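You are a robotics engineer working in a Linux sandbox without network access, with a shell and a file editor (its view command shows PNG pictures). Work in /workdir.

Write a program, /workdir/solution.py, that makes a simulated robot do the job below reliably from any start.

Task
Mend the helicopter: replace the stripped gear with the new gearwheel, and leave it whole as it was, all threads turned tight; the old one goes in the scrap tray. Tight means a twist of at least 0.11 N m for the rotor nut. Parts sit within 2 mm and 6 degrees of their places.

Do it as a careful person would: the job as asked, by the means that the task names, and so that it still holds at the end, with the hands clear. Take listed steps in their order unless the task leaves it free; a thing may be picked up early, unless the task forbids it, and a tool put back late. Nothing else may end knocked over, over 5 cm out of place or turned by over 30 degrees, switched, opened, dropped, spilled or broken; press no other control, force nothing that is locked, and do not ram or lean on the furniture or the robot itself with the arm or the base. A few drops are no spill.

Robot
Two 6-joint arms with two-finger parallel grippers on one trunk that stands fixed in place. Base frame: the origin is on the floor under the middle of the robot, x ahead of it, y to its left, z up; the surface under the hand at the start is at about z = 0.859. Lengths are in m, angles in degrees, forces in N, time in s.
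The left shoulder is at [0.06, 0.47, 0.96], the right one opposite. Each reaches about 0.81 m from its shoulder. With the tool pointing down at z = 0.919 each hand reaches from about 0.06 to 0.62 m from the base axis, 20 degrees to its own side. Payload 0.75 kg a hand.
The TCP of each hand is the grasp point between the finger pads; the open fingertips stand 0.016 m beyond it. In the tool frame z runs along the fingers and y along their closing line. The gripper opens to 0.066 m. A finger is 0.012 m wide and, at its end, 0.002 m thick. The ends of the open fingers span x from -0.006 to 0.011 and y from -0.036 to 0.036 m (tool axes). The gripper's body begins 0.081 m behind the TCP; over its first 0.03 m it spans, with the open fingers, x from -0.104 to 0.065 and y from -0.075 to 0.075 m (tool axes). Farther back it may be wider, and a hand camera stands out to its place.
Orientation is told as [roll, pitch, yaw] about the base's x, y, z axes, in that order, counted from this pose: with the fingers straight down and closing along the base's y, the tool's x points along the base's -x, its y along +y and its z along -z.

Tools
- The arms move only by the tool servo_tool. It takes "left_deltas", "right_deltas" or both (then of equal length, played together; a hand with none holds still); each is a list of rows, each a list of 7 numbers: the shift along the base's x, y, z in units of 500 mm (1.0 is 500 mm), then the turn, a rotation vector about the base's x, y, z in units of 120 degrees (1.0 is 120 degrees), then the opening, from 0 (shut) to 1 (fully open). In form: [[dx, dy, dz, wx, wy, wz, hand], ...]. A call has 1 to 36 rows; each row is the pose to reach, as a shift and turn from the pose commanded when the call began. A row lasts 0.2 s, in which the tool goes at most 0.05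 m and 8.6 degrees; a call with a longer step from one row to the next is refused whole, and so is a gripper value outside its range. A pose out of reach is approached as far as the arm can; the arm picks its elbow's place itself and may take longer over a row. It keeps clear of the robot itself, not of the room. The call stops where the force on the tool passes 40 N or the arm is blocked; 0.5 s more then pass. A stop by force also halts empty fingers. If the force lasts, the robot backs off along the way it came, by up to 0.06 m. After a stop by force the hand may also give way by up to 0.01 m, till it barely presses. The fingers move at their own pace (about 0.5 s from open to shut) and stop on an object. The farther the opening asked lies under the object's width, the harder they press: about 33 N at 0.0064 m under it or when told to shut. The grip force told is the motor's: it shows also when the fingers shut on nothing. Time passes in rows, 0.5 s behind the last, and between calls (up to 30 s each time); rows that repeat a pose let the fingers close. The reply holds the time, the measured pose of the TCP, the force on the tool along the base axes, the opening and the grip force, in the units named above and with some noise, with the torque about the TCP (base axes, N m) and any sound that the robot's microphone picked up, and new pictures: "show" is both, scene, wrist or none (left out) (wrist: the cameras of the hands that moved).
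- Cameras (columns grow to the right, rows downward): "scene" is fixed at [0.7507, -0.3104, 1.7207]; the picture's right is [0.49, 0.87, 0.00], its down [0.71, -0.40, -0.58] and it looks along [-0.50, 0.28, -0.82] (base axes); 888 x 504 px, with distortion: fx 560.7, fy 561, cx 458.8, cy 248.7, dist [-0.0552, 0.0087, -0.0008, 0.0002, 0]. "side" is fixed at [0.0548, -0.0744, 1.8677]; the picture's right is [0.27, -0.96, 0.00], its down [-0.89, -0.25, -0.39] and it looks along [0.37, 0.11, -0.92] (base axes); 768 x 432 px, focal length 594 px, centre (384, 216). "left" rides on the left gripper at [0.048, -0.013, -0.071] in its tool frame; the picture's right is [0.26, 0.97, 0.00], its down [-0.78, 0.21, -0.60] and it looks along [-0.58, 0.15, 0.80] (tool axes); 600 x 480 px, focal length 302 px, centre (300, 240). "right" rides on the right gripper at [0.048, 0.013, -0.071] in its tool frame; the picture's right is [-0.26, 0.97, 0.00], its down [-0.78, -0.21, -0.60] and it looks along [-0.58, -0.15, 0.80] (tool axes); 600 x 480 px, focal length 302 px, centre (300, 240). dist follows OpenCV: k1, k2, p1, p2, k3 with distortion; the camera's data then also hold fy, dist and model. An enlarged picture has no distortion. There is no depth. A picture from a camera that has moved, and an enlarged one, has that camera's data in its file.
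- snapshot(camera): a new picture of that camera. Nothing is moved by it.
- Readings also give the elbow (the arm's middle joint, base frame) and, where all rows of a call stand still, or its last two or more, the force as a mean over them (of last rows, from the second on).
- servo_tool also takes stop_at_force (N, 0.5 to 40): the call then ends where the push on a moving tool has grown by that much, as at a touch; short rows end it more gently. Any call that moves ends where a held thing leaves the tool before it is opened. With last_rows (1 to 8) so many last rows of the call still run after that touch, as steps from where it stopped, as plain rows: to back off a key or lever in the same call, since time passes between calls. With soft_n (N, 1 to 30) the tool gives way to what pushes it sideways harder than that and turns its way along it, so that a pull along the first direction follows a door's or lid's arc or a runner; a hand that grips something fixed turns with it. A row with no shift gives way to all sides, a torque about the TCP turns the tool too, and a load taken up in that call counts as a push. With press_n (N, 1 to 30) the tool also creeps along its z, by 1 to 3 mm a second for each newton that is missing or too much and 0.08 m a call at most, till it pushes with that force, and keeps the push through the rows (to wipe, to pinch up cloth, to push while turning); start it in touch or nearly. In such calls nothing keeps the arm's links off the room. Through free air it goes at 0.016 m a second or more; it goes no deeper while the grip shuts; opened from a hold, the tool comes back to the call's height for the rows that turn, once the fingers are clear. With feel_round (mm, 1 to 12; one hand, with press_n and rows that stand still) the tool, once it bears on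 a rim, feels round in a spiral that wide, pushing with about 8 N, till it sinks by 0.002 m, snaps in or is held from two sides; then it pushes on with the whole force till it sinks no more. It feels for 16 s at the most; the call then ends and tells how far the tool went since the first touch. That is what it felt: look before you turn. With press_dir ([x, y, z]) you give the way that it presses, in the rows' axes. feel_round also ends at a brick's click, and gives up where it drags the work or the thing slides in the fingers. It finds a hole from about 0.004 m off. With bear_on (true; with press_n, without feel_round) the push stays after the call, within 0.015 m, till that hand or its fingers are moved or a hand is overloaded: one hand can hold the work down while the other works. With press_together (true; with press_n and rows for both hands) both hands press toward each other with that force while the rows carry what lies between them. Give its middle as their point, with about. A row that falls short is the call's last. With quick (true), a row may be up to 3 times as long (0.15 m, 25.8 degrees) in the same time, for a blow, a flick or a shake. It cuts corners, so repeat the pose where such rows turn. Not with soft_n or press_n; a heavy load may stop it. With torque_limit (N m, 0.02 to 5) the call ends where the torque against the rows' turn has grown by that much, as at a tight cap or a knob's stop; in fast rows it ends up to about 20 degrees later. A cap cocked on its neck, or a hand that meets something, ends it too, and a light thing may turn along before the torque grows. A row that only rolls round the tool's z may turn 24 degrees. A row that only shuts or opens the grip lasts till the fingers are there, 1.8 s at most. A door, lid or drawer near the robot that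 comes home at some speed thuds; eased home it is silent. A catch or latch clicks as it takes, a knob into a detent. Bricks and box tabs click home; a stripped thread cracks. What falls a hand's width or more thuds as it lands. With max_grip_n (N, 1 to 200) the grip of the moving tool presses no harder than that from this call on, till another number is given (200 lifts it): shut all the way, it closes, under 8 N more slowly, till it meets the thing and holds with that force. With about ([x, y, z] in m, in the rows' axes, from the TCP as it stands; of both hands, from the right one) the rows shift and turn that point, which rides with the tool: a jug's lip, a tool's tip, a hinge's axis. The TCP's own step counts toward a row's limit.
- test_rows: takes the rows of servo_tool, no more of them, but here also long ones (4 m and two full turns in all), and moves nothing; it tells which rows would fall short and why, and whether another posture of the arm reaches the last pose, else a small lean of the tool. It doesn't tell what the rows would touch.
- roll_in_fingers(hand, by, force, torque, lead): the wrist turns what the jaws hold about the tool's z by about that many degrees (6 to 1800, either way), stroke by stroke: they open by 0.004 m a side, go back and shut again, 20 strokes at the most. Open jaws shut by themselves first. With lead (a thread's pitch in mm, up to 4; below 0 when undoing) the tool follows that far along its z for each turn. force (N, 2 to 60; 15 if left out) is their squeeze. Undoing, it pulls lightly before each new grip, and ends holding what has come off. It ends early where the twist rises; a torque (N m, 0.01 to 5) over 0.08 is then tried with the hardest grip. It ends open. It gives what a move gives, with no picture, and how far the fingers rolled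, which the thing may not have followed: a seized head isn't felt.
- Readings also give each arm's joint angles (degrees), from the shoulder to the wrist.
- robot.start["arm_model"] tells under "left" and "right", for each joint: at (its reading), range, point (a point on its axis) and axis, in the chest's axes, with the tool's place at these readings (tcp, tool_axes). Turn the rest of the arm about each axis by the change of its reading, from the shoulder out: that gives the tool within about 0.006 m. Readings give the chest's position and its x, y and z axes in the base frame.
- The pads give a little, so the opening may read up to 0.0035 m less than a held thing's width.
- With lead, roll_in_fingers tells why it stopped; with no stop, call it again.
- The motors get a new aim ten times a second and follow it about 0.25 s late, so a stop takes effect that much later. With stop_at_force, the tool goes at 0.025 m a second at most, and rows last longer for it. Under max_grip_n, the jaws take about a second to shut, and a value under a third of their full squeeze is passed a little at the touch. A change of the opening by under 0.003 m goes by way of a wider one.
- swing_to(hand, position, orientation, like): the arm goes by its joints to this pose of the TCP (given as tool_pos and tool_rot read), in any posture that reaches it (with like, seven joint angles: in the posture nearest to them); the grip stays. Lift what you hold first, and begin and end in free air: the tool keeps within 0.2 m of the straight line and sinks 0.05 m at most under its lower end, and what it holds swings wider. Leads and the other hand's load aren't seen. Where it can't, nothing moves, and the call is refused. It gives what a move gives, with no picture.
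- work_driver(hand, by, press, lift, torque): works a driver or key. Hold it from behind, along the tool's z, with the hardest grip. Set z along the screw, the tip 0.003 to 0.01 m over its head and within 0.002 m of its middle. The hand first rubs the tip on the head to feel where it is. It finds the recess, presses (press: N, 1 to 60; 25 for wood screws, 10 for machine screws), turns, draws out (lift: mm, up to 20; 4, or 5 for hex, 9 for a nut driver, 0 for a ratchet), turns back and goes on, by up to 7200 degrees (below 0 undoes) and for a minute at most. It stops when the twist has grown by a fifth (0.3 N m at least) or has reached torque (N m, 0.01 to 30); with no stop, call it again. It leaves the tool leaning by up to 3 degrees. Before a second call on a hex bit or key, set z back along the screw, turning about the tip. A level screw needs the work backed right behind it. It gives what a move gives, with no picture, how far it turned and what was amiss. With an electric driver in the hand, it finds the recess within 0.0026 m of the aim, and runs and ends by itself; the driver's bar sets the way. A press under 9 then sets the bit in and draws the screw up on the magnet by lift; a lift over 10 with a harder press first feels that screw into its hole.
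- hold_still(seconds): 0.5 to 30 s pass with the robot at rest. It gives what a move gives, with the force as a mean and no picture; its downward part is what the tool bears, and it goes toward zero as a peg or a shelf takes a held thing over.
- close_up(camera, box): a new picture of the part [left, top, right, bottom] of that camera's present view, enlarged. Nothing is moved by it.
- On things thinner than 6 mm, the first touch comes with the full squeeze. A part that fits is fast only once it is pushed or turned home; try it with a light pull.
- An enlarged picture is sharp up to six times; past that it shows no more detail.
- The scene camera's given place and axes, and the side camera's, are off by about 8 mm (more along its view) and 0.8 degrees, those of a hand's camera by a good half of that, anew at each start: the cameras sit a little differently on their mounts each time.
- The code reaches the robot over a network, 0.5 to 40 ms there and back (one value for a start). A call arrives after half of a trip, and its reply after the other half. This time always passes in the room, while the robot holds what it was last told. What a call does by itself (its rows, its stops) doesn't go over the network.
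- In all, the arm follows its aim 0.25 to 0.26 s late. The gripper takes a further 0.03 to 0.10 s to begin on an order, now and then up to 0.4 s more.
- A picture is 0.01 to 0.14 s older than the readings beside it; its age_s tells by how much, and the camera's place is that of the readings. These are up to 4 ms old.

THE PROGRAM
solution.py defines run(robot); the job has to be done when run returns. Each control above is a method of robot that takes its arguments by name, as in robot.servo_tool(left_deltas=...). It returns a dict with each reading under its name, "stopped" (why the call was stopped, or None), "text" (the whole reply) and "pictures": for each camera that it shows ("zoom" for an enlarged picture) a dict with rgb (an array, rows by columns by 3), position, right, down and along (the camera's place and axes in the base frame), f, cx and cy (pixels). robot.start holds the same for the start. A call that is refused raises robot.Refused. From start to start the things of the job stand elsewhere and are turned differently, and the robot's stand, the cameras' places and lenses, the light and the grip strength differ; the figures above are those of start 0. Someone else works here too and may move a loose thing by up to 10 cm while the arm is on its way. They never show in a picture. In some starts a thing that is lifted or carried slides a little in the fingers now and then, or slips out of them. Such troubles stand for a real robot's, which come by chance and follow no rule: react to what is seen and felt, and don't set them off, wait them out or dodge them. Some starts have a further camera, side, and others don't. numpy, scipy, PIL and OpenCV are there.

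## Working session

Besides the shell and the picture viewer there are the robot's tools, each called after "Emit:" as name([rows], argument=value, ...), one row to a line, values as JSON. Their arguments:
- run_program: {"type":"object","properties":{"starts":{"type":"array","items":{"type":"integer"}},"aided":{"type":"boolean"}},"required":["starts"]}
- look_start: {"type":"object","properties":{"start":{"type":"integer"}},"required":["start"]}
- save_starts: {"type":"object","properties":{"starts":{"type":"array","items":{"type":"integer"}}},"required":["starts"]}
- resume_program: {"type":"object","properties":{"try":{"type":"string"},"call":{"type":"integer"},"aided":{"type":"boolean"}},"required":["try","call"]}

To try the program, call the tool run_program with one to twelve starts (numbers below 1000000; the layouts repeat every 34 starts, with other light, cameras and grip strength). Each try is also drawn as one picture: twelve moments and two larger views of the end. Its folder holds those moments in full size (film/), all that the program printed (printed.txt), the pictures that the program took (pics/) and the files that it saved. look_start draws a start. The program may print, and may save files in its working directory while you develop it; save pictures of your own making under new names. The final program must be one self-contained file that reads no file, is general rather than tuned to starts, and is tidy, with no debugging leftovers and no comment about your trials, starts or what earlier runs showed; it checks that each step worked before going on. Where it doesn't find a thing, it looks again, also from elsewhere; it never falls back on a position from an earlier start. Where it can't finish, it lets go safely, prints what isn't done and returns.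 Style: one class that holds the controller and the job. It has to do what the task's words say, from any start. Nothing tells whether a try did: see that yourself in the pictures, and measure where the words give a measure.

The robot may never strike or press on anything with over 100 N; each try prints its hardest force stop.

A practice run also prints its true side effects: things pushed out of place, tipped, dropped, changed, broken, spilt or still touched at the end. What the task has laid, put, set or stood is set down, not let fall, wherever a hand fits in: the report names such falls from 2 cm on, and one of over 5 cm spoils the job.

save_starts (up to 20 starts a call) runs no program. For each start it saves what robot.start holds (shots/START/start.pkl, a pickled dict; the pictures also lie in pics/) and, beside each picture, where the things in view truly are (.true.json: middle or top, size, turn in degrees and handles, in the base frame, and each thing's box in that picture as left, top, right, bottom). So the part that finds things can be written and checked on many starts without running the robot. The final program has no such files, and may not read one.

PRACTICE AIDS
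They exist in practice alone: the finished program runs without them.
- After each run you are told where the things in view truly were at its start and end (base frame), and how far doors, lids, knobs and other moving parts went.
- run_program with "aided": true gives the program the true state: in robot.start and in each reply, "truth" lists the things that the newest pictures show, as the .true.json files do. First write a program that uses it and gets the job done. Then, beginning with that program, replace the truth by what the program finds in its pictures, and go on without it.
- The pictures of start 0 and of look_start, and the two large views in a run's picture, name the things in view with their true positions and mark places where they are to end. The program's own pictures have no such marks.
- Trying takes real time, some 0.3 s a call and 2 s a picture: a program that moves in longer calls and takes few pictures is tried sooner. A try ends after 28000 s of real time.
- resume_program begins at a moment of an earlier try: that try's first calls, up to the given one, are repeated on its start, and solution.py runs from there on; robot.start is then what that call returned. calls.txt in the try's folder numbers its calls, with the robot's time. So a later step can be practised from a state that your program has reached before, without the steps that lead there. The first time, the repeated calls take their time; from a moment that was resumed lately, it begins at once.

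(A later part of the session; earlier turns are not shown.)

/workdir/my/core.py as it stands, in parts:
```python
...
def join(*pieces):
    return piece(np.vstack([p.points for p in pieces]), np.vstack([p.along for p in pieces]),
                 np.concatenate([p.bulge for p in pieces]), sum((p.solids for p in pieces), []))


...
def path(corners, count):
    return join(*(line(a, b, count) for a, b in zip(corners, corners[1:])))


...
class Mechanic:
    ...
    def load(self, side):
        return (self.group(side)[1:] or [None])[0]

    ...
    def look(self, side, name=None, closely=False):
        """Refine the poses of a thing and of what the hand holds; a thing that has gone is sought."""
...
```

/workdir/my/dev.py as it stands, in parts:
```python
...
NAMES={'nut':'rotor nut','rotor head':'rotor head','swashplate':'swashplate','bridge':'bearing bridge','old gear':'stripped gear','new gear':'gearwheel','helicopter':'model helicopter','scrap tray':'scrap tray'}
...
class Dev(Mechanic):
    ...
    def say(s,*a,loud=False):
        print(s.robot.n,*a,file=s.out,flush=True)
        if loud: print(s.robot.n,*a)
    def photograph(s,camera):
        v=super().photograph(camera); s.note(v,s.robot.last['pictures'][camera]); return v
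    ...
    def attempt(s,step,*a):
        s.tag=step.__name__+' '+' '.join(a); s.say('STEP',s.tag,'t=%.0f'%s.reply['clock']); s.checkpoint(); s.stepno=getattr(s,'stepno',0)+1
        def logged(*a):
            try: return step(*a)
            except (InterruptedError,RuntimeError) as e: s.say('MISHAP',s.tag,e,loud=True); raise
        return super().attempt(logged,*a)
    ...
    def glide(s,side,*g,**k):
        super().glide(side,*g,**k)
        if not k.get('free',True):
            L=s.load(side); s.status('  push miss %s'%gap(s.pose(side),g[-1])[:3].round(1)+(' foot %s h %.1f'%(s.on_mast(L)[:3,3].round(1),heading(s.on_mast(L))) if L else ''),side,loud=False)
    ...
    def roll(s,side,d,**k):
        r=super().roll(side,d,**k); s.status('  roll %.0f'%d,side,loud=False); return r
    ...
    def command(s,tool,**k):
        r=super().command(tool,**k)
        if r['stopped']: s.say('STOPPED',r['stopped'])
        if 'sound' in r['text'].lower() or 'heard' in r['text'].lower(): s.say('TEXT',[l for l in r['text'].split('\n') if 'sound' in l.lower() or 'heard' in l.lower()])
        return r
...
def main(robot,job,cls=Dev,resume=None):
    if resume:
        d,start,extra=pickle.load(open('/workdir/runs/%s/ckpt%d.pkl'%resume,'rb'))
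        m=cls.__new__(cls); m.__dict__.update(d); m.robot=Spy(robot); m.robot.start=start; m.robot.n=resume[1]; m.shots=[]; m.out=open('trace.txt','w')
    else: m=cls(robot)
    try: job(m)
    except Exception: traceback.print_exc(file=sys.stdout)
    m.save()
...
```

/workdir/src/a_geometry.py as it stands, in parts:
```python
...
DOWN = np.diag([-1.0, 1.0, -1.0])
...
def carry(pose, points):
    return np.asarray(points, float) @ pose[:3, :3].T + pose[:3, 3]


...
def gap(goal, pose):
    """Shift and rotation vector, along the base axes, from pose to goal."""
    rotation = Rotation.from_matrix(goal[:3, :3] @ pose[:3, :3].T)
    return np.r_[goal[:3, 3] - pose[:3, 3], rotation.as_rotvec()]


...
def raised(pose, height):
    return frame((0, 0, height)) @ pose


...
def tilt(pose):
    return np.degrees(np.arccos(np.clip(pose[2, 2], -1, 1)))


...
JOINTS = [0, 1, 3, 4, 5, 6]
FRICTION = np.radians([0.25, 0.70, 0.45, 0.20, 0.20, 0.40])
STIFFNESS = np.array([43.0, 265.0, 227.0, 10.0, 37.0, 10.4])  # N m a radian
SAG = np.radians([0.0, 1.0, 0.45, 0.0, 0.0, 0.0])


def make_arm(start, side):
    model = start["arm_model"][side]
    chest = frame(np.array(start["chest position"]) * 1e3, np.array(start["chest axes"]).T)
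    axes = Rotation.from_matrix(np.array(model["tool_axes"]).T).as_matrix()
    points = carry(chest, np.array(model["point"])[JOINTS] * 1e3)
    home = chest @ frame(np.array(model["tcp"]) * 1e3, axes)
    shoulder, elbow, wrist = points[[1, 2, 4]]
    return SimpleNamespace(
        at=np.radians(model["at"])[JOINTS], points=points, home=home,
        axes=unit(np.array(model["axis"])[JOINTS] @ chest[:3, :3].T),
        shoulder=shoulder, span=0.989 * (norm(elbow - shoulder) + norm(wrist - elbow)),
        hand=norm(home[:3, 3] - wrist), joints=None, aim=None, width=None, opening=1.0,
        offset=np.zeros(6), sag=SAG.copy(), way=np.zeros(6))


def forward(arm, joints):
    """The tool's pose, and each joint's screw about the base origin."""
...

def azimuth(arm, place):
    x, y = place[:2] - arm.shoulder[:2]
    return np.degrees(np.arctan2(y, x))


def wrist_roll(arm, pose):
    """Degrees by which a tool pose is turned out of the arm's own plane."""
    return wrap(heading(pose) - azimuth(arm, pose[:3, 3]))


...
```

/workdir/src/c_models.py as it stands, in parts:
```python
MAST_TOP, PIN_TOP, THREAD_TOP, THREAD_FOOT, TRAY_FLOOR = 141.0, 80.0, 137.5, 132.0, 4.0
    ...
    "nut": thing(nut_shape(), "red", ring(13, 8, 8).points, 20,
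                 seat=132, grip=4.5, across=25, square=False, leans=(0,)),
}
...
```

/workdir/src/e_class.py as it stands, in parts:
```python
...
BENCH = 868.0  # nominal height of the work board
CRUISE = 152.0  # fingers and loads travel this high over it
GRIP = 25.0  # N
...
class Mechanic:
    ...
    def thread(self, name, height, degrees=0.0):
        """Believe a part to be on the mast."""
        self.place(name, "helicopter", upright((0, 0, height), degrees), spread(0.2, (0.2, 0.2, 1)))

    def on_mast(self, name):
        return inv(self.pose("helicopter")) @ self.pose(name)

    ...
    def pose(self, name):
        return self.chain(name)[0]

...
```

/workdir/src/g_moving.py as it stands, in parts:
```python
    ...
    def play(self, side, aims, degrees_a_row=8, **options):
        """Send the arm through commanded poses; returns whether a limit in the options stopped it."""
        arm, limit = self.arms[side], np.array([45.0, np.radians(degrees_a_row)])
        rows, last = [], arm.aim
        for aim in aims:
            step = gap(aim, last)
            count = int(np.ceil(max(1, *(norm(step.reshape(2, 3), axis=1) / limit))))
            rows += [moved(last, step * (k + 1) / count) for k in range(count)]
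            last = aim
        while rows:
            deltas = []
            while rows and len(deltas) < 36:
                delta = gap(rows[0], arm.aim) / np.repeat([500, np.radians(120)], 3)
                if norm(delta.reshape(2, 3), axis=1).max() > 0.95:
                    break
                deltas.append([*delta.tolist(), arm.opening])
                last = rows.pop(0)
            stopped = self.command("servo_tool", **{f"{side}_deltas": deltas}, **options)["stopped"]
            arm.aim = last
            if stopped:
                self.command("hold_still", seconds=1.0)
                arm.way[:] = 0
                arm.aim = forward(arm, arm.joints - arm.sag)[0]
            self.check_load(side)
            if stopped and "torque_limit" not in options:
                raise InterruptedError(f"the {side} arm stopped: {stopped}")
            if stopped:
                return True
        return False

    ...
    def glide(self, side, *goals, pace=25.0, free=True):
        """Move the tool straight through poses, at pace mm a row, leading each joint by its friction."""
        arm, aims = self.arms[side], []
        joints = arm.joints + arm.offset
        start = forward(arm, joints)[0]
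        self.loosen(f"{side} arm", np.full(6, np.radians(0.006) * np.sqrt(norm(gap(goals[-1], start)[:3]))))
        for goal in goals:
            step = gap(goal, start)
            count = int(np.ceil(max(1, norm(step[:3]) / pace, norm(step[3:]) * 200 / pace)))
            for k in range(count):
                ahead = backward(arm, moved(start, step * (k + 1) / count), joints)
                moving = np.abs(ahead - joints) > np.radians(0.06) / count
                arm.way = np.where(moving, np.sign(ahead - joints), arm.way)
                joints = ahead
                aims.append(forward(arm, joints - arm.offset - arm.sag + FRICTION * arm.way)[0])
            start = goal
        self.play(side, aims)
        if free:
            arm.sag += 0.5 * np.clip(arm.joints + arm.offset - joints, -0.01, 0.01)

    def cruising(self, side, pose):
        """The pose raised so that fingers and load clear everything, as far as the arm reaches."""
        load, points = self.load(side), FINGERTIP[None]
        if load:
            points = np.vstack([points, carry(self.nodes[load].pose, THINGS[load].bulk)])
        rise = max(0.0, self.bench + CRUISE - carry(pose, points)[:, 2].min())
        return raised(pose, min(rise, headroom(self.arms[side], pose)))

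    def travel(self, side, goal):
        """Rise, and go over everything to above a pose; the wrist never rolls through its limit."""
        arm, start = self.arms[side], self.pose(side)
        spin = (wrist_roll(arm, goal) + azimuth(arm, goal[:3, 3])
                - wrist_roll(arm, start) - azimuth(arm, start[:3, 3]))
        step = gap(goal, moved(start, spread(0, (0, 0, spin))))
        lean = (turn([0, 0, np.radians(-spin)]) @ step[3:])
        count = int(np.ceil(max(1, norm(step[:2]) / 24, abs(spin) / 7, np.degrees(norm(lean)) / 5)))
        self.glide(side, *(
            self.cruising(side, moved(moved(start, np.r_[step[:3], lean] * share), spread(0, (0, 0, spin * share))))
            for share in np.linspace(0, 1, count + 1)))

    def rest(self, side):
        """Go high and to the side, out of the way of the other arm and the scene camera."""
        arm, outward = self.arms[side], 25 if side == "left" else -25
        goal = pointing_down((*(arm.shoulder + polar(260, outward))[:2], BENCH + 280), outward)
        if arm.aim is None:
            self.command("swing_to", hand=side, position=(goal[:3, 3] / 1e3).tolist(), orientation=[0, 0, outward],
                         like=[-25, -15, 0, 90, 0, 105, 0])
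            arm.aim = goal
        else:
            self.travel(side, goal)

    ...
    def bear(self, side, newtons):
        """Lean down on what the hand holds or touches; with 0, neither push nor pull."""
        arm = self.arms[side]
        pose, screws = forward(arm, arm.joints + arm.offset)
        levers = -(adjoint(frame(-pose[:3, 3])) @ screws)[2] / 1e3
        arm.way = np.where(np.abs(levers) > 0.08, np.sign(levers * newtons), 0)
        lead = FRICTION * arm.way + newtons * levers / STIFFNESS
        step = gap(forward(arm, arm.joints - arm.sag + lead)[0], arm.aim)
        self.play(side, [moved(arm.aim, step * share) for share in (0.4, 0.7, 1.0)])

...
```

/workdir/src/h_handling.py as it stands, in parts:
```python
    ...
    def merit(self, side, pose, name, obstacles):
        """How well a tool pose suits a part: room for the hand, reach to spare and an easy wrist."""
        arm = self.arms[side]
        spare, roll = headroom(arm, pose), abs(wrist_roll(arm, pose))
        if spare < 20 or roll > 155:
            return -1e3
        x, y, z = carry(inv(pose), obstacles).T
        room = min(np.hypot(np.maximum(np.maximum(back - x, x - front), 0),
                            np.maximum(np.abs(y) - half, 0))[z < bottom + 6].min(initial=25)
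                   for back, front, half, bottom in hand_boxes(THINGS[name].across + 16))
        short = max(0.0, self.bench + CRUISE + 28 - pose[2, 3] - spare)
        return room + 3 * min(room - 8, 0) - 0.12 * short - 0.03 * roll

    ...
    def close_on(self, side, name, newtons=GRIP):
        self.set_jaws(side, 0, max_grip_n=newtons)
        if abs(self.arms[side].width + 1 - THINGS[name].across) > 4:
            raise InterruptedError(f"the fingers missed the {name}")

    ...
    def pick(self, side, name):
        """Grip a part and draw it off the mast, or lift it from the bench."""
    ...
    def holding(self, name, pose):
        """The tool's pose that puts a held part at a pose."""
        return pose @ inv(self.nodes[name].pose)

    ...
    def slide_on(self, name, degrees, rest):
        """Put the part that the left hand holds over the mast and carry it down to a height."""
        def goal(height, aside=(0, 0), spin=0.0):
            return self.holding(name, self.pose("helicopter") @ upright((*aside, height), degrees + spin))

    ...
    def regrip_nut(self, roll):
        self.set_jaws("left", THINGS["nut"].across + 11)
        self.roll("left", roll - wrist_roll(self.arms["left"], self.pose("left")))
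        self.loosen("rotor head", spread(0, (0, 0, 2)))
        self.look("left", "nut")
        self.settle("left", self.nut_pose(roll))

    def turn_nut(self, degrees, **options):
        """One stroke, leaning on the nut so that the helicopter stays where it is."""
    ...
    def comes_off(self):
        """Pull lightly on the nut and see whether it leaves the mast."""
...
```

View /workdir/runs/015_start19/film.png

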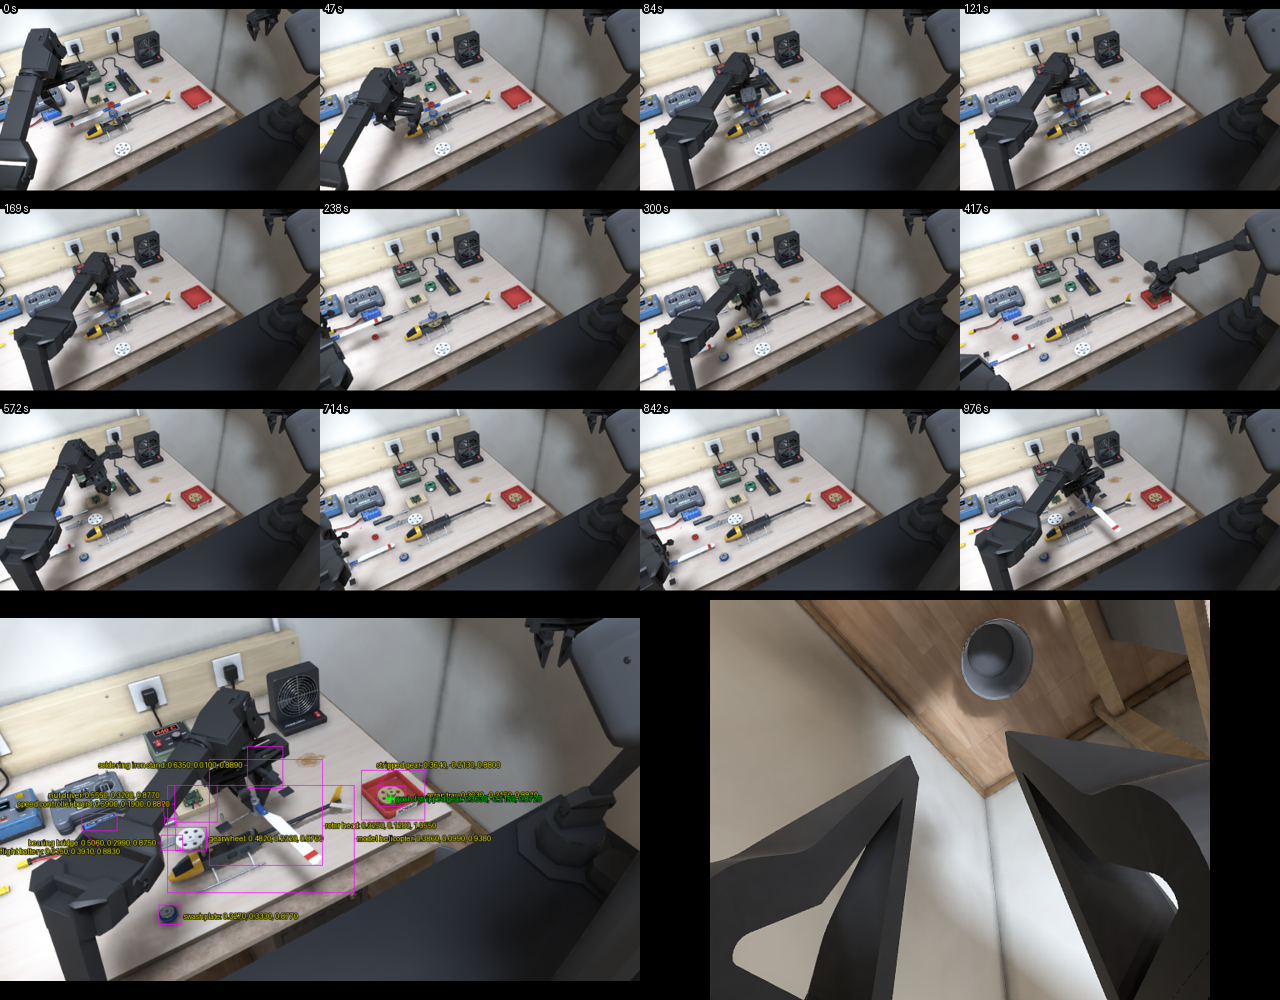

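```bash
cd /workdir && head -30 runs/015_start19/trace.txt | cut -c1-170; sed -n '1,6p;345,352p' runs/015_start19/calls.txt | cut -c1-200; sed -n '1,6p;345,352p' runs/014_start19/calls.txt | cut -c1-200; grep -n "see#" runs/014_start19/trace.txt | grep -E "in None" | grep -vE "helicopter" | cut -c1-150
```

```text
348 STEP mount rotor head t=572
348 grip ('left', 'rotor head') (-90, 0)
352   see#0 rotor head in None True [0.65] [387.6 517.2 868.8] h 179.8 t 0.0 [0.388, 0.523, 0.883] 90.0 0
354   see#1 rotor head in None True [0.67] [387.2 517.3 868.8] h 179.8 t 0.1 [0.388, 0.523, 0.883] 90.0 0
368   settle False 12 [-6.3  3.9 60.6]
369   shut tip [ -8.73 350.72  73.49] yaw 91.8 tilt 1.7 F [-1.7, -0.7, 1.9] Tz -0.03 w 0.2 g 0.0 
369 MISHAP mount rotor head the fingers missed the rotor head
370 grip ('left', 'rotor head') (-90, 0)
373   see#2 rotor head in None True [0.66] [387.4 517.2 868.8] h 179.7 t 0.1 [0.388, 0.523, 0.883] 90.0 0
375   see#3 rotor head in None True [0.68] [386.7 517.7 868.8] h 179.8 t 0.1 [0.388, 0.523, 0.883] 90.0 0
387   settle False 10 [-16.4  -2.   41.6]
388   shut tip [-19.22 344.98  54.91] yaw 91.0 tilt 1.6 F [0.4, -0.4, 1.9] Tz -0.01 w 0.0 g 21.8 
388 MISHAP mount rotor head the fingers missed the rotor head
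389 grip ('left', 'rotor head') (-90, 0)
392   see#4 rotor head in None True [0.66] [386.8 517.5 868.8] h 179.8 t 0.1 [0.388, 0.523, 0.883] 90.0 0
394   see#5 rotor head in None True [0.65] [386.6 517.6 868.8] h 179.7 t 0.1 [0.388, 0.523, 0.883] 90.0 0
404   settle False 8 [-15.7  -1.8  28.8]
405   shut tip [-19.74 345.33  41.55] yaw 89.3 tilt 1.7 F [-0.9, -0.6, 1.4] Tz 0.04 w 0.0 g 0.0 
405 MISHAP mount rotor head the fingers missed the rotor head
406 grip ('left', 'rotor head') (-90, 0)
409   see#6 rotor head in None True [0.66] [386.5 517.6 868.8] h 179.8 t 0.1 [0.388, 0.523, 0.883] 90.0 0
411   see#7 rotor head in None True [0.61] [386.5 517.8 868.8] h 179.8 t 0.1 [0.388, 0.523, 0.883] 90.0 0
417   settle False 5 [-10.9  -1.8  18.8]
418   shut tip [-13.56 344.95  33.04] yaw 89.8 tilt 0.8 F [0.0, 0.0, 1.9] Tz 0.08 w 0.0 g 0.1 
418 MISHAP mount rotor head the fingers missed the rotor head
419 grip ('left', 'rotor head') (-90, 0)
422   see#8 rotor head in None True [0.67] [386.4 517.7 868.8] h 179.6 t 0.1 [0.388, 0.523, 0.883] 90.0 0
424   see#9 rotor head in None True [0.65] [386.7 517.8 868.8] h 179.8 t 0.1 [0.388, 0.523, 0.883] 90.0 0
430   settle False 5 [-5.8 -1.2 15.8]
431   shut tip [ -4.41 346.24  30.67] yaw 89.9 tilt 1.2 F [-3.6, -1.5, 13.0] Tz 0.02 w 0.0 g 4.0 
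1 1.3 s swing_to
2 3.3 s swing_to
3 3.3 s snapshot
4 15.3 s servo_tool
5 15.3 s snapshot
6 16.6 s servo_tool
345 568.0 s servo_tool
346 569.8 s servo_tool
347 569.8 s snapshot
348 570.4 s close_up
349 572.0 s servo_tool
350 576.3 s servo_tool
351 578.8 s servo_tool
352 578.8 s snapshot
1 1.3 s swing_to
2 3.3 s swing_to
3 3.3 s snapshot
4 15.3 s servo_tool
5 15.3 s snapshot
6 16.6 s servo_tool
345 570.0 s servo_tool
346 571.8 s servo_tool
347 571.8 s snapshot
348 572.3 s close_up
349 574.4 s servo_tool
350 578.4 s servo_tool
351 580.9 s servo_tool
352 581.0 s snapshot
7:28   see#12 new gear in None True [0.68] [279.7 187.5 867.6] h 24.8 t 0.0 [0.285, 0.194, 0.876] 55.0 0
65:142   see#25 nut in None True [0.76] [477.3 399.5 867.8] h -120.1 t 0.0 [0.48, 0.406, 0.874] 9.0 0
81:162   see#31 rotor head in None True [0.63] [387.5 517.1 868.4] h 179.0 t 0.0 [0.389, 0.524, 0.883] 89.0 0
97:182   see#37 swashplate in None True [0.63] [323.9 325.3 867.9] h 89.4 t 0.0 [0.328, 0.331, 0.877] 0.0 0
113:201   see#43 bridge in None True [0.54] [503.1 291.  868.2] h -1.1 t 0.0 [0.507, 0.299, 0.875] -91.0 0
129:226   see#49 old gear in None True [0.5] [325.9   4.  867.5] h 29.0 t 0.0 [0.334, 0.009, 0.876] -61.0 0
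137:241   see#55 scrap tray in None True [0.62] [ 358.6 -220.5  867.9] h -0.1 t 0.0 [0.363, -0.215, 0.881] -90.0 0
139:244   see#56 old gear in None True [0.04, 0.56] [330.6   4.2 867.4] h 29.6 t 0.0 [0.334, 0.009, 0.876] -61.0 0
140:246   see#57 old gear in None True [0.44, 0.44] [331.2   3.7 867.6] h 29.6 t 0.0 [0.334, 0.009, 0.876] -61.0 0
147:254   see#60 scrap tray in None True [0.52] [ 358.2 -219.8  867.8] h 0.1 t 0.0 [0.363, -0.215, 0.881] -90.0 0
149:256   see#61 scrap tray in None True [0.61] [ 358.7 -219.8  867.9] h 0.3 t 0.0 [0.363, -0.215, 0.881] -90.0 0
151:261   see#62 old gear in None True [0.55] [ 360.  -217.9  872.2] h -0.1 t 0.0 [0.364, -0.213, 0.88] -90.0 0
154:265   see#63 new gear in None True [0.63] [279.1 187.4 867. ] h 24.5 t 0.0 [0.285, 0.194, 0.876] 55.0 0
155:267   see#64 new gear in None True [0.58] [279.1 188.9 867.5] h 24.6 t 0.0 [0.285, 0.194, 0.876] 55.0 0
173:294   see#72 bridge in None True [0.59] [502.7 292.2 868.3] h -0.9 t 0.0 [0.507, 0.299, 0.875] -91.0 0
174:296   see#73 bridge in None True [0.52] [503.2 292.9 868.4] h -0.6 t 0.0 [0.507, 0.299, 0.875] -91.0 0
192:321   see#81 swashplate in None True [0.63] [323.9 325.3 868. ] h 89.9 t 0.0 [0.328, 0.331, 0.877] 0.0 0
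193:323   see#82 swashplate in None True [0.47] [324.5 326.2 868. ] h 90.0 t 0.0 [0.328, 0.331, 0.877] 0.0 0
211:352   see#90 rotor head in None True [0.67] [388.  517.7 868.8] h 179.3 t 0.0 [0.389, 0.524, 0.883] 89.0 0
212:354   see#91 rotor head in None True [0.68] [387.7 518.1 868.8] h 179.4 t 0.0 [0.389, 0.524, 0.883] 89.0 0
```

```bash
cd /workdir && cat my/sagfit.py; cat my/tips.py; cat my/dry.py
```

```text
from dev import *
import glob
rows=[]
for d in sorted(glob.glob('runs/014_*')):
    if '32' in d: continue
    m,D=load(d); aim={}; prev={}
    for n,name,k,r in D['log']:
        if name in('snapshot','close_up'): continue
        before={s:m.arms[s].joints.copy() for s in SIDES}; m.take_readings(r)
        if name=='swing_to': aim[k['hand']]=pointing_down(np.array(k['position'])*1e3,k['orientation'][2]); continue
        for s in SIDES:
            a=m.arms[s]
            if r['stopped']: aim[s]=None
            if s+'_deltas' in k and aim.get(s) is not None:
                A=[moved(aim[s],np.array(x[:6])*np.repeat([500,np.radians(120)],3)) for x in k[s+'_deltas']]; aim[s]=A[-1]
                if len(A)<4 or norm(gap(A[-1],A[0])[:3])<20: continue
                q=backward(a,A[-1],a.joints); q0=backward(a,A[-3],q); way=np.sign(q-q0)*(abs(q-q0)>np.radians(.5))
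                P=forward(a,a.joints)[0]; w=carry(P,(0,0,-a.hand)); e=np.array(r[s+'_elbow'])*1e3
                rad=lambda p: norm((p-a.shoulder)[:2])*np.sign((p-a.shoulder)[:2]@(w-a.shoulder)[:2])
                rows.append([int(d.split('start')[1]),s=='left',rad(e),rad(w),rad(P[:3,3]),*way,*np.degrees(a.joints-q),*np.degrees(q)])
R=np.array(rows); np.save('my/sag.npy',R); print(R.shape)
for j in range(6):
    ok=R[:,5+j]!=0; X=np.c_[np.ones(len(R)),R[:,2]/300,(R[:,3]-R[:,2])/300,(R[:,4]-R[:,3])/300,R[:,5+j]][ok]; y=R[ok,11+j]
    for it in range(3):
        c=np.linalg.lstsq(X,y,rcond=None)[0]; e=y-X@c; g=abs(e)<3*e.std(); 
        if it<2: X,y=X[g],y[g]
    print(j,len(y),c.round(3),e.std().round(3), 'const only',np.std(y-X[:,[0,4]]@np.linalg.lstsq(X[:,[0,4]],y,rcond=None)[0]).round(3))
for j in (1,2):
  for st in np.unique(R[:,0]):
    ok=(R[:,5+j]!=0)&(R[:,0]==st)&(R[:,1]==1); X=np.c_[np.ones(len(R)),R[:,2]/300,R[:,5+j]][ok]; y=R[ok,11+j]; c=np.linalg.lstsq(X,y,rcond=None)[0]; print(j,st,len(y),c.round(2),(y-X@c).std().round(2))
from dev import *
m,D=load(sys.argv[1]); a,b=int(sys.argv[2]),int(sys.argv[3]); side=sys.argv[4] if len(sys.argv)>4 else 'left'
for n,name,k,r in D['log']:
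    if a<=n<=b and name not in('snapshot','close_up'):
        i=max([j for j,s in enumerate(D['shots']) if s['n']<=n]+[0]); restore(m,D,i); m.take_readings(r); T=m.pose(side)
        H=m.pose('helicopter') if 'helicopter' in m.nodes else np.eye(4)
        print(n,name,len(k.get(side+'_deltas',[])),'tip',carry(inv(H)@T,FINGERTIP).round(1),'h %.1f tilt %.1f'%(heading(T),180-tilt(T)),'q',np.degrees(m.arms[side].joints).round(1),'F',r[side+'_wrist_force'],'Tz',r[side+'_wrist_torque'][2],'w %.1f'%m.arms[side].width)
print(np.degrees(m.arms[side].offset))
from dev import *
import json,tempfile,time
class Stub:
    class Refused(Exception): pass
    def __init__(s,start):
        s.start=start; s.r=dict(start); s.arms={k:make_arm(start,k) for k in SIDES}; s.t=0; s.rows=0
        for k,a in s.arms.items(): a.joints=np.radians(start[k+'_joint angles'])[JOINTS]; a.aim=forward(a,a.joints)[0]
    def put(s,k,T):
        a=s.arms[k]; a.joints=backward(a,T,a.joints); P=forward(a,a.joints+SAG*0)[0]
        if norm(gap(T,P)[:3])>3: print('short',k,gap(T,P)[:3])
        if np.abs(a.joints[5])>np.radians(172): print('roll limit',np.degrees(a.joints))
        s.r[k+'_tool_pos']=P[:3,3]/1e3; s.r[k+'_tool_rot']=Rotation.from_matrix(P[:3,:3]@DOWN).as_euler('xyz',degrees=True); s.r[k+'_joint angles']=np.degrees(np.insert(a.joints,2,0))
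    def swing_to(s,hand,position,orientation,like):
        a=s.arms[hand]; a.joints=np.radians(like)[JOINTS]; a.aim=pointing_down(np.array(position)*1e3,orientation[2]); s.put(hand,a.aim); return dict(s.r)
    def servo_tool(s,**k):
        for side in SIDES:
            if side+'_deltas' in k:
                a=s.arms[side]; last=a.aim; assert len(k[side+'_deltas'])<=36
                for d in k[side+'_deltas']:
                    T=moved(a.aim,np.array(d[:6])*np.repeat([500,np.radians(120)],3)); g=gap(T,last); last=T
                    assert norm(g[:3])<50 and np.degrees(norm(g[3:]))<24; s.put(side,T); s.t+=.2
                a.aim=last; s.t+=.5; s.r[side+'_width']=d[6]*.066 if d[6] else s.across/1e3
        s.r['clock']=s.t; return dict(s.r)
    def snapshot(s,camera): return dict(s.r)
    def close_up(s,camera,box): return dict(s.r,pictures={'zoom':s.r['pictures'][camera]})
class Dry(Dev):
    def note(s,*a): s.shots.append(0)
    def checkpoint(s): pass
    def trials(s,*a): s.scores=[]; yield .6
    def fit(s,*a,**k): pass
    def sight_fingers(s,side): return 1
    def overview(s,view,name):
        t=TR[NAMES[name] if name!='helicopter' else 'rotor nut']; return [upright(np.array(t.get('centre',t.get('top')))*1e3)]
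    def chart(s,view):
        X=MAP_LOW+np.indices(s.bare.shape)[::-1].T.transpose(1,0,2)*MAP_GRAIN-s.pose('helicopter')[:2,3]
        s.bare=(abs(X[...,0])<136)&(X[...,1]<700)&(X[...,1]>-470)
    def close_on(s,side,name,*a): s.robot.r.across=THINGS[name].across; super().close_on(side,name,*a)
    def settle(s,side,goal,**k): s.arms[side].way[:]=0; return super().settle(side,goal,**k)
core.FRICTION[:]=0; core.SAG[:]=0
for i in map(int,sys.argv[1:]):
    os.chdir('/workdir'); st=pickle.load(open(f'shots/{i}/start.pkl','rb')); TR={x['name']:x for x in json.load(open(f'shots/{i}/pics/000_scene.true.json'))['things']}
    os.chdir('/tmp'); t0=time.time(); m=Dry(Stub(st)); m.repair(); print(i,'calls',m.robot.n,'pics',len(m.shots),'t',round(m.robot.r.t),'cpu',round(time.time()-t0)); os.system("grep -E '^[0-9]+ (grip|spot)' trace.txt | cut -d' ' -f2- | tr -d \"'\" | tr '\\n' ';'; echo")
```

```bash
cd /workdir && python3 - <<'E'
import numpy as np
R=np.load('my/sag.npy'); q=np.radians(R[:,17:23])
for j in range(6):
    ok=R[:,5+j]!=0
    for name,X in (('c',np.c_[np.ones(len(R)),R[:,5+j]]),('sin',np.c_[np.ones(len(R)),R[:,5+j],np.sin(q[:,1]+.2)]),('wr',np.c_[np.ones(len(R)),R[:,5+j],R[:,3]/400]),('e+w',np.c_[np.ones(len(R)),R[:,5+j],R[:,2]/300,(R[:,3]-R[:,2])/300]),('prop',np.c_[np.ones(len(R)),R[:,5+j],R[:,3]/400,R[:,5+j]*R[:,3]/400])):
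        X,y=X[ok],R[ok,11+j]
        for it in range(3):
            c=np.linalg.lstsq(X,y,rcond=None)[0]; e=y-X@c; g=abs(e)<3*e.std()
            if it<2: X,y=X[g],y[g]
        if j in (1,2) or name=='c': print(j,name,len(y),c.round(2),e.std().round(3))
for st in np.unique(R[:,0]):
  for side in (1,0):
    out=[]
    for j in range(6):
        ok=(R[:,5+j]!=0)&(R[:,0]==st)&(R[:,1]==side)
        if ok.sum()<5: continue
        y=R[ok,11+j]-(j==1)*(.82*np.sin(q[ok,1]+.2)); X=np.c_[np.ones(ok.sum()),R[ok,5+j]]; c=np.linalg.lstsq(X,y,rcond=None)[0]; out.append('%5.2f %5.2f (%.2f)'%(*c,(y-X@c).std()))
    print(st,side,' | '.join(out))
E
```

```text
0 c 179 [ 0.04 -0.2 ] 0.156
1 c 240 [ 0.86 -0.58] 0.319
1 sin 240 [ 0.56 -0.66  0.84] 0.25
1 wr 240 [-0.21 -0.64  1.06] 0.251
1 e+w 240 [ 0.88 -0.65  0.83 -0.34] 0.247
1 prop 239 [-0.36 -0.1   1.25 -0.55] 0.226
2 c 281 [ 0.62 -0.58] 0.387
2 sin 281 [ 0.61 -0.57  0.02] 0.387
2 wr 281 [ 0.62 -0.58  0.  ] 0.387
2 e+w 281 [ 0.58 -0.57  0.    0.04] 0.387
2 prop 281 [ 0.64 -0.43 -0.03 -0.14] 0.386
3 c 23 [ 0.05 -0.15] 0.144
4 c 235 [ 0.01 -0.21] 0.272
5 c 198 [ 0.02 -0.38] 0.194
0.0 1  0.05 -0.17 (0.14) |  0.65 -0.68 (0.24) |  0.60 -0.44 (0.45) | -0.12 -0.01 (0.33) |  0.04 -0.43 (0.17)
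0.0 0 
2.0 1  0.05 -0.22 (0.13) |  0.52 -0.65 (0.26) |  0.63 -0.69 (0.42) | -0.00 -0.22 (0.30) |  0.03 -0.32 (0.15)
2.0 0  0.04 -0.23 (0.05) |  0.48 -0.58 (0.17) |  0.66 -0.65 (0.24) |  0.04 -0.34 (0.15) | -0.06 -0.46 (0.18)
5.0 1  0.02 -0.21 (0.17) |  0.51 -0.64 (0.25) |  0.72 -0.57 (0.36) | -0.07 -0.21 (0.24) |  0.03 -0.38 (0.20)
5.0 0 -0.08 -0.10 (0.23) |  0.53 -0.68 (0.24) |  0.84 -0.50 (0.42) | -0.05 -0.14 (0.29) | -0.09 -0.34 (0.09)
19.0 1  0.06 -0.23 (0.14) |  0.59 -0.66 (0.20) |  0.56 -0.57 (0.31) |  0.14 -0.20 (0.12) |  0.07 -0.19 (0.22) |  0.00 -0.37 (0.25)
19.0 0 -0.02 -0.09 (0.08) |  0.61 -0.69 (0.27) |  0.67 -0.57 (0.52) |  0.06 -0.19 (0.11) |  0.01 -0.15 (0.29) | -0.01 -0.36 (0.12)
31.0 1  0.02 -0.22 (0.17) |  0.61 -0.64 (0.35) |  0.53 -0.60 (0.55) |  0.13 -0.30 (0.32) |  0.02 -0.42 (0.18)
31.0 0 
```

```bash
cd /workdir && python3 - <<'E'
def sub(p,a,b,n=1):
    s=open(p).read(); assert s.count(a)>=1,(p,a); open(p,'w').write(s.replace(a,b))
g='src/a_geometry.py'
sub(g,'''FRICTION = np.radians([0.25, 0.70, 0.45, 0.20, 0.20, 0.40])
''','')
sub(g,'''SAG = np.radians([0.0, 1.0, 0.45, 0.0, 0.0, 0.0])
''','')
sub(g,'''offset=np.zeros(6), sag=SAG.copy(), way=np.zeros(6))''','''offset=np.zeros(6), trim=np.zeros(6), way=np.zeros(6), astray=False)''')
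sub(g,'''def azimuth(arm, place):''','''def aim_for(arm, joints):
    """The pose to command so that, for all their sag and friction, the joints read these angles."""
    wrist = carry(forward(arm, joints)[0], (0, 0, -arm.hand))
    lever = norm((wrist - arm.shoulder)[:2]) / 400
    sag = np.radians([0.04, 1.25 * lever - 0.36, 0.6, 0, 0, 0]) + arm.trim
    friction = np.radians([0.22, 0.12 + 0.55 * lever, 0.5, 0.18, 0.2, 0.38])
    return forward(arm, joints - sag + friction * arm.way)[0]


def azimuth(arm, place):''')
m='src/g_moving.py'
sub(m,'''            if stopped:
                self.command("hold_still", seconds=1.0)
                arm.way[:] = 0
                arm.aim = forward(arm, arm.joints - arm.sag)[0]
''','''            if not stopped and norm(gap(last, aim_for(arm, arm.joints))[:3]) > 30:
                stopped = "it fell short"
            if stopped:
                self.command("hold_still", seconds=1.0)
                arm.way[:], arm.astray = 0, True
                arm.aim = aim_for(arm, arm.joints)
''')
sub(m,'''aims.append(forward(arm, joints - arm.offset - arm.sag + FRICTION * arm.way)[0])''','''aims.append(aim_for(arm, joints - arm.offset))''')
sub(m,'''            arm.sag += 0.5 * np.clip(arm.joints + arm.offset - joints, -0.01, 0.01)
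''','''            miss = np.clip(arm.joints + arm.offset - joints, -0.01, 0.01)
            arm.trim = np.clip(arm.trim + 0.35 * miss, -0.012, 0.012)
''')
sub(m,'''        arm, start = self.arms[side], self.pose(side)
        spin =''','''        arm = self.arms[side]
        if arm.astray:
            self.glide(side, self.cruising(side, self.pose(side)), pace=8, free=False)
            self.swing(side, raised(forward(arm, arm.joints)[0], -2), np.degrees(np.insert(arm.joints, 2, 0)))
        start = self.pose(side)
        spin =''')
sub(m,'''for share in np.linspace(0, 1, count + 1)))''','''for share in (0, 0, *np.linspace(0, 1, count + 1))))''')
sub(m,'''            self.command("swing_to", hand=side, position=(goal[:3, 3] / 1e3).tolist(), orientation=[0, 0, outward],
                         like=[-25, -15, 0, 90, 0, 105, 0])
            arm.aim = goal
''','''            self.swing(side, goal, (-25, -15, 0, 90, 0, 105, 0))
''')
sub(m,'''    def rest(self, side):''','''    def swing(self, side, aim, posture):
        """Command a pose outright, so that the steps that follow count from a known one."""
        arm = self.arms[side]
        angles = Rotation.from_matrix(aim[:3, :3] @ DOWN).as_euler("xyz", degrees=True)
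        arm.astray = False
        self.command("swing_to", hand=side, position=(aim[:3, 3] / 1e3).tolist(), orientation=angles.tolist(),
                     like=[float(angle) for angle in posture])
        arm.aim, arm.trim = aim, np.zeros(6)

    def rest(self, side):''')
sub(m,'''        lead = FRICTION * arm.way + newtons * levers / STIFFNESS
        step = gap(forward(arm, arm.joints - arm.sag + lead)[0], arm.aim)
''','''        step = gap(aim_for(arm, arm.joints + newtons * levers / STIFFNESS), arm.aim)
''')
sub(m,'''            self.swing(side, raised(forward(arm, arm.joints)[0], -2), np.degrees''','''            self.swing(side, forward(arm, arm.joints)[0], np.degrees''')
sub('src/e_class.py','CRUISE = 152.0','CRUISE = 168.0')
sub('src/h_handling.py','self.bench + CRUISE + 28','self.bench + CRUISE + 12')
sub('src/c_models.py','seat=132, grip=4.5','seat=132, grip=5.5')
sub('my/dry.py','forward(a,a.joints+SAG*0)','forward(a,a.joints)')
sub('my/dry.py','core.FRICTION[:]=0; core.SAG[:]=0','core.aim_for=lambda arm,j: forward(arm,j)[0]')
E
bash my/build.sh
cat > solution.py <<'E'
import sys; sys.path.insert(0,'/workdir/my')
from dev import *
def tr(m):
    return [(n,m.robot.truth[NAMES[n]]['yaw'],m.robot.truth[NAMES[n]]['centre'][2]) for n in ('nut','rotor head','helicopter')]
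def job(m):
    m.attempt(m.get_ready); m.attempt(m.undo_nut); m.attempt(m.lay_aside,'nut')
    m.pick('left','nut')
    arm=m.arms['left']
    P=raised(m.pose('helicopter'),THREAD_TOP)
    deg=-wrist_roll(arm,m.holding('nut',P))
    m.slide_on('nut',deg,THREAD_TOP+1)
    m.look('left','helicopter',closely=True)
    m.say('foot',m.on_mast('nut')[:3,3],tilt(m.on_mast('nut')))
    m.thread('nut',THREAD_TOP)
    m.turn_nut(150-wrist_roll(arm,m.pose('left')))
    m.look('left','nut')
    m.turn_nut(-300)
    m.look('left','nut')
    m.say('off',m.comes_off())
    if m.load('left'): return
    for k in range(5):
        m.regrip_nut(150)
        m.close_on('left','nut')
        m.turn_nut(-300)
    n=0
    for k in range(3):
        m.regrip_nut(150)
        m.close_on('left','nut')
        m.bear('left',5)
        for j in range(25):
            m.roll('left',-12)
            lag=np.degrees(gap(arm.aim,forward(arm,arm.joints)[0])[5])
            r=m.command('hold_still',seconds=0.5); tz=r['left_wrist_torque'][2]
            if tz>0.15: n+=1; m.photograph('left')
            m.say('RAMP',k,j,'lag %.2f'%lag,'Tz',tz,*(tr(m) if tz>.15 else []))
            if n>14: return
        m.bear('left',0)
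def run(robot): main(robot,job)
E
```

```text
(no output)
```

Emit:
run_program(starts=[0,32,19], aided=true)

```text
start 0: the program ran to its end; ended at 266 s after 167 calls; force stops 0; side effects: heli nut is still touched; picture: runs/016_start0/film.png
truly, at the start (base frame, m): gearwheel middle [0.348, 0.279, 0.876], turned -93.0 degrees; bearing bridge middle [0.448, 0.12, 0.945], turned -90.0 degrees; swashplate middle [0.448, 0.12, 0.961], turned -90.0 degrees; rotor head middle [0.448, 0.12, 0.985], turned -90.0 degrees; rotor nut middle [0.448, 0.12, 1.006], turned -90.0 degrees; stripped gear middle [0.448, 0.12, 0.928], turned -90.0 degrees; scrap tray top [0.413, -0.265, 0.872], turned -90.0 degrees; model helicopter middle [0.448, 0.042, 0.938], turned -90.0 degrees; scrap tray middle [0.413, -0.265, 0.881], turned -90.0 degrees; nut driver middle [0.605, 0.27, 0.877], turned 180.0 degrees; brass wool ball middle [0.62, -0.04, 0.888], turned -90.0 degrees
truly, at the end (base frame, m): gearwheel middle [0.348, 0.279, 0.876], turned -93.0 degrees; bearing bridge middle [0.443, 0.123, 0.945], turned -89.0 degrees; swashplate middle [0.443, 0.123, 0.961], turned -89.0 degrees; rotor head middle [0.443, 0.124, 0.985], turned -89.0 degrees; rotor nut middle [0.41, 0.153, 1.071], turned 24.0 degrees; stripped gear middle [0.443, 0.124, 0.928], turned -89.0 degrees; scrap tray top [0.413, -0.265, 0.872], turned -90.0 degrees; model helicopter middle [0.445, 0.046, 0.938], turned -89.0 degrees; speed controller board middle [0.64, 0.14, 0.882], turned -90.0 degrees; nut driver middle [0.605, 0.27, 0.877], turned 180.0 degrees; brass wool ball middle [0.62, -0.04, 0.888], turned -90.0 degrees; solder reel middle [0.7, 0.045, 0.88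], turned -90.0 degrees; flight battery middle [0.665, 0.341, 0.883], turned 91.0 degrees; soldering iron stand middle [0.685, -0.04, 0.889], turned -90.0 degrees; soldering iron middle [0.699, -0.04, 0.907], turned -90.0 degrees; pitch stick middle [0.768, 0.306, 0.928], turned to -0.0 degrees (shut 0.0, open 27.0)
truly, parts that move: pitch stick turns from 0 (shut) to 27 (open) degrees: -0 at the start, -0 to -0 on the way, -0 at the end; roll gimbal turns from 0 (shut) to 25 (open) degrees: 0 at the start, 0 to 0 on the way, 0 at the end; tape measure hook slides from 0 (shut) to 50 (open) mm: -0 at the start, -0 to -0 on the way, -0 at the end; rear left motor turns from 0 (shut) to 360 (open) degrees: -0 at the start, -0 to -0 on the way, -0 at the end; temperature dial turns from 0 (shut) to 240 (open) degrees: 0 at the start, 0 to 0 on the way, 0 at the end; throttle stick turns from -27 (shut) to 27 (open) degrees: -27 at the start, -27 to -27 on the way, -27 at the end; transmitter power switch turns from -12 (shut) to 12 (open) degrees: -12 at the start, -12 to -12 on the way, -12 at the end
Traceback (most recent call last):
  File "/workdir/my/dev.py", line 98, in main
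    try: job(m)
         ~~~^^^
  File "solution.py", line 16, in job
    m.look('left','nut')
    ~~~~~~^^^^^^^^^^^^^^
  File "/workdir/my/core.py", line 844, in look
    raise InterruptedError(f"the {name} was not on the mast")
InterruptedError: the nut was not on the mast

start 32: the program ran to its end; ended at 299 s after 181 calls; force stops 0; side effects: heli body was pushed out of place; heli nut is still touched; picture: runs/016_start32/film.png
truly, at the start (base frame, m): gearwheel middle [0.404, 0.316, 0.876], turned 99.0 degrees; bearing bridge middle [0.448, 0.12, 0.945], turned -90.0 degrees; swashplate middle [0.448, 0.12, 0.961], turned -90.0 degrees; rotor head middle [0.448, 0.12, 0.985], turned -90.0 degrees; rotor nut middle [0.448, 0.12, 1.006], turned -90.0 degrees; stripped gear middle [0.448, 0.12, 0.928], turned -90.0 degrees; scrap tray top [0.413, -0.265, 0.872], turned -90.0 degrees; model helicopter middle [0.448, 0.042, 0.938], turned -90.0 degrees; scrap tray middle [0.413, -0.265, 0.881], turned -90.0 degrees; brass wool ball middle [0.62, -0.04, 0.888], turned -90.0 degrees; nut driver middle [0.605, 0.27, 0.877], turned 180.0 degrees; speed controller board middle [0.64, 0.14, 0.882], turned -90.0 degrees
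truly, at the end (base frame, m): gearwheel middle [0.404, 0.316, 0.876], turned 99.0 degrees; bearing bridge middle [0.45, 0.136, 0.945], turned -49.0 degrees; swashplate middle [0.45, 0.136, 0.961], turned -45.0 degrees; rotor head middle [0.45, 0.136, 0.985], turned -40.0 degrees; rotor nut middle [0.45, 0.136, 1.012], turned 10.0 degrees; stripped gear middle [0.45, 0.136, 0.928], turned -48.0 degrees; scrap tray top [0.413, -0.265, 0.872], turned -90.0 degrees; model helicopter middle [0.501, 0.077, 0.938], turned -49.0 degrees; speed controller board middle [0.64, 0.14, 0.882], turned -90.0 degrees; brass wool ball middle [0.62, -0.033, 0.888], turned -92.0 degrees; nut driver middle [0.605, 0.27, 0.877], turned 180.0 degrees; solder reel middle [0.7, 0.045, 0.88], turned -90.0 degrees; soldering iron stand middle [0.685, -0.035, 0.889], turned -93.0 degrees; soldering iron middle [0.699, -0.036, 0.907], turned -92.0 degrees; flight battery middle [0.665, 0.341, 0.883], turned 91.0 degrees; temperature dial middle [0.811, 0.106, 0.948], turned to 0.0 degrees (shut 0.0, open 240.0)
truly, parts that move: pitch stick turns from 0 (shut) to 27 (open) degrees: -0 at the start, -0 to -0 on the way, -0 at the end; roll gimbal turns from 0 (shut) to 25 (open) degrees: 0 at the start, 0 to 0 on the way, 0 at the end; tape measure hook slides from 0 (shut) to 50 (open) mm: -0 at the start, -0 to -0 on the way, -0 at the end; rear left motor turns from 0 (shut) to 360 (open) degrees: -0 at the start, -0 to -0 on the way, -0 at the end; throttle stick turns from -27 (shut) to 27 (open) degrees: -27 at the start, -27 to -27 on the way, -27 at the end; temperature dial turns from 0 (shut) to 240 (open) degrees: 0 at the start, 0 to 0 on the way, 0 at the end; transmitter power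 switch turns from -12 (shut) to 12 (open) degrees: -12 at the start, -12 to -12 on the way, -12 at the end; yaw gimbal turns from 0 (shut) to 25 (open) degrees: 0 at the start, 0 to 0 on the way, 0 at the end
Traceback (most recent call last):
  File "/workdir/my/dev.py", line 98, in main
    try: job(m)
         ~~~^^^
  File "solution.py", line 15, in job
    m.turn_nut(150-wrist_roll(arm,m.pose('left')))
    ~~~~~~~~~~^^^^^^^^^^^^^^^^^^^^^^^^^^^^^^^^^^^^
  File "/workdir/my/core.py", line 1216, in turn_nut
    stopped = self.roll("left", degrees, **options)
  File "/workdir/my/dev.py", line 75, in roll
    r=super().roll(side,d,**k); s.status('  roll %.0f'%d,side,loud=False); return r
  File "/workdir/my/core.py", line 992, in roll
    return self.play(side, aims, degrees_a_row=23, **options)
           ~~~~~~~~~^^^^^^^^^^^^^^^^^^^^^^^^^^^^^^^^^^^^^^^^^
  File "/workdir/my/core.py", line 908, in play
    raise InterruptedError(f"the {side} arm stopped: {stopped}")
InterruptedError: the left arm stopped: stopped in row 6 (left hand): the held thing left the tool; the commanded pose is now the measured one

start 19: the program ran to its end; ended at 265 s after 168 calls; force stops 0; side effects: heli body was pushed out of place; picture: runs/016_start19/film.png
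truly, at the start (base frame, m): gearwheel middle [0.285, 0.194, 0.876], turned 55.0 degrees; bearing bridge middle [0.398, 0.17, 0.945], turned -90.0 degrees; swashplate middle [0.398, 0.17, 0.961], turned -90.0 degrees; rotor head middle [0.398, 0.17, 0.985], turned -90.0 degrees; rotor nut middle [0.398, 0.17, 1.006], turned -90.0 degrees; stripped gear middle [0.398, 0.17, 0.928], turned -90.0 degrees; scrap tray top [0.363, -0.215, 0.872], turned -90.0 degrees; model helicopter middle [0.398, 0.092, 0.938], turned -90.0 degrees; scrap tray middle [0.363, -0.215, 0.881], turned -90.0 degrees; nut driver middle [0.555, 0.32, 0.877], turned 180.0 degrees; speed controller board middle [0.59, 0.19, 0.882], turned -90.0 degrees; flight battery middle [0.615, 0.391, 0.883], turned 91.0 degrees
truly, at the end (base frame, m): gearwheel middle [0.271, 0.183, 0.876], turned 37.0 degrees; bearing bridge middle [0.392, 0.184, 0.947], turned -43.0 degrees; swashplate middle [0.392, 0.184, 0.963], turned -39.0 degrees; rotor head middle [0.391, 0.184, 0.987], turned -39.0 degrees; rotor nut middle [0.391, 0.185, 1.014], turned 0.0 degrees; stripped gear middle [0.392, 0.183, 0.93], turned -43.0 degrees; scrap tray top [0.363, -0.215, 0.872], turned -90.0 degrees; model helicopter middle [0.449, 0.13, 0.942], turned -43.0 degrees; speed controller board middle [0.59, 0.19, 0.882], turned -90.0 degrees; brass wool ball middle [0.569, 0.017, 0.888], turned -93.0 degrees; nut driver middle [0.555, 0.32, 0.877], turned 180.0 degrees; solder reel middle [0.65, 0.095, 0.88], turned -90.0 degrees; soldering iron stand middle [0.634, 0.015, 0.889], turned -93.0 degrees; soldering iron middle [0.648, 0.015, 0.907], turned -95.0 degrees; flight battery middle [0.615, 0.391, 0.883],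 turned 91.0 degrees; temperature dial middle [0.761, 0.156, 0.948], turned to 0.0 degrees (shut 0.0, open 240.0)
truly, parts that move: pitch stick turns from 0 (shut) to 27 (open) degrees: -0 at the start, -0 to -0 on the way, -0 at the end; roll gimbal turns from 0 (shut) to 25 (open) degrees: 0 at the start, 0 to 0 on the way, 0 at the end; throttle stick turns from -27 (shut) to 27 (open) degrees: -27 at the start, -27 to -27 on the way, -27 at the end; tape measure hook slides from 0 (shut) to 50 (open) mm: -0 at the start, -0 to -0 on the way, -0 at the end; temperature dial turns from 0 (shut) to 240 (open) degrees: 0 at the start, 0 to 0 on the way, 0 at the end; transmitter power switch turns from -12 (shut) to 12 (open) degrees: -12 at the start, -12 to -12 on the way, -12 at the end
Traceback (most recent call last):
  File "/workdir/my/dev.py", line 98, in main
    try: job(m)
         ~~~^^^
  File "solution.py", line 15, in job
    m.turn_nut(150-wrist_roll(arm,m.pose('left')))
    ~~~~~~~~~~^^^^^^^^^^^^^^^^^^^^^^^^^^^^^^^^^^^^
  File "/workdir/my/core.py", line 1216, in turn_nut
    stopped = self.roll("left", degrees, **options)
  File "/workdir/my/dev.py", line 75, in roll
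    r=super().roll(side,d,**k); s.status('  roll %.0f'%d,side,loud=False); return r
  File "/workdir/my/core.py", line 992, in roll
    return self.play(side, aims, degrees_a_row=23, **options)
           ~~~~~~~~~^^^^^^^^^^^^^^^^^^^^^^^^^^^^^^^^^^^^^^^^^
  File "/workdir/my/core.py", line 908, in play
    raise InterruptedError(f"the {side} arm stopped: {stopped}")
InterruptedError: the left arm stopped: stopped in row 2 (left hand): the held thing left the tool; the commanded pose is now the measured one
```

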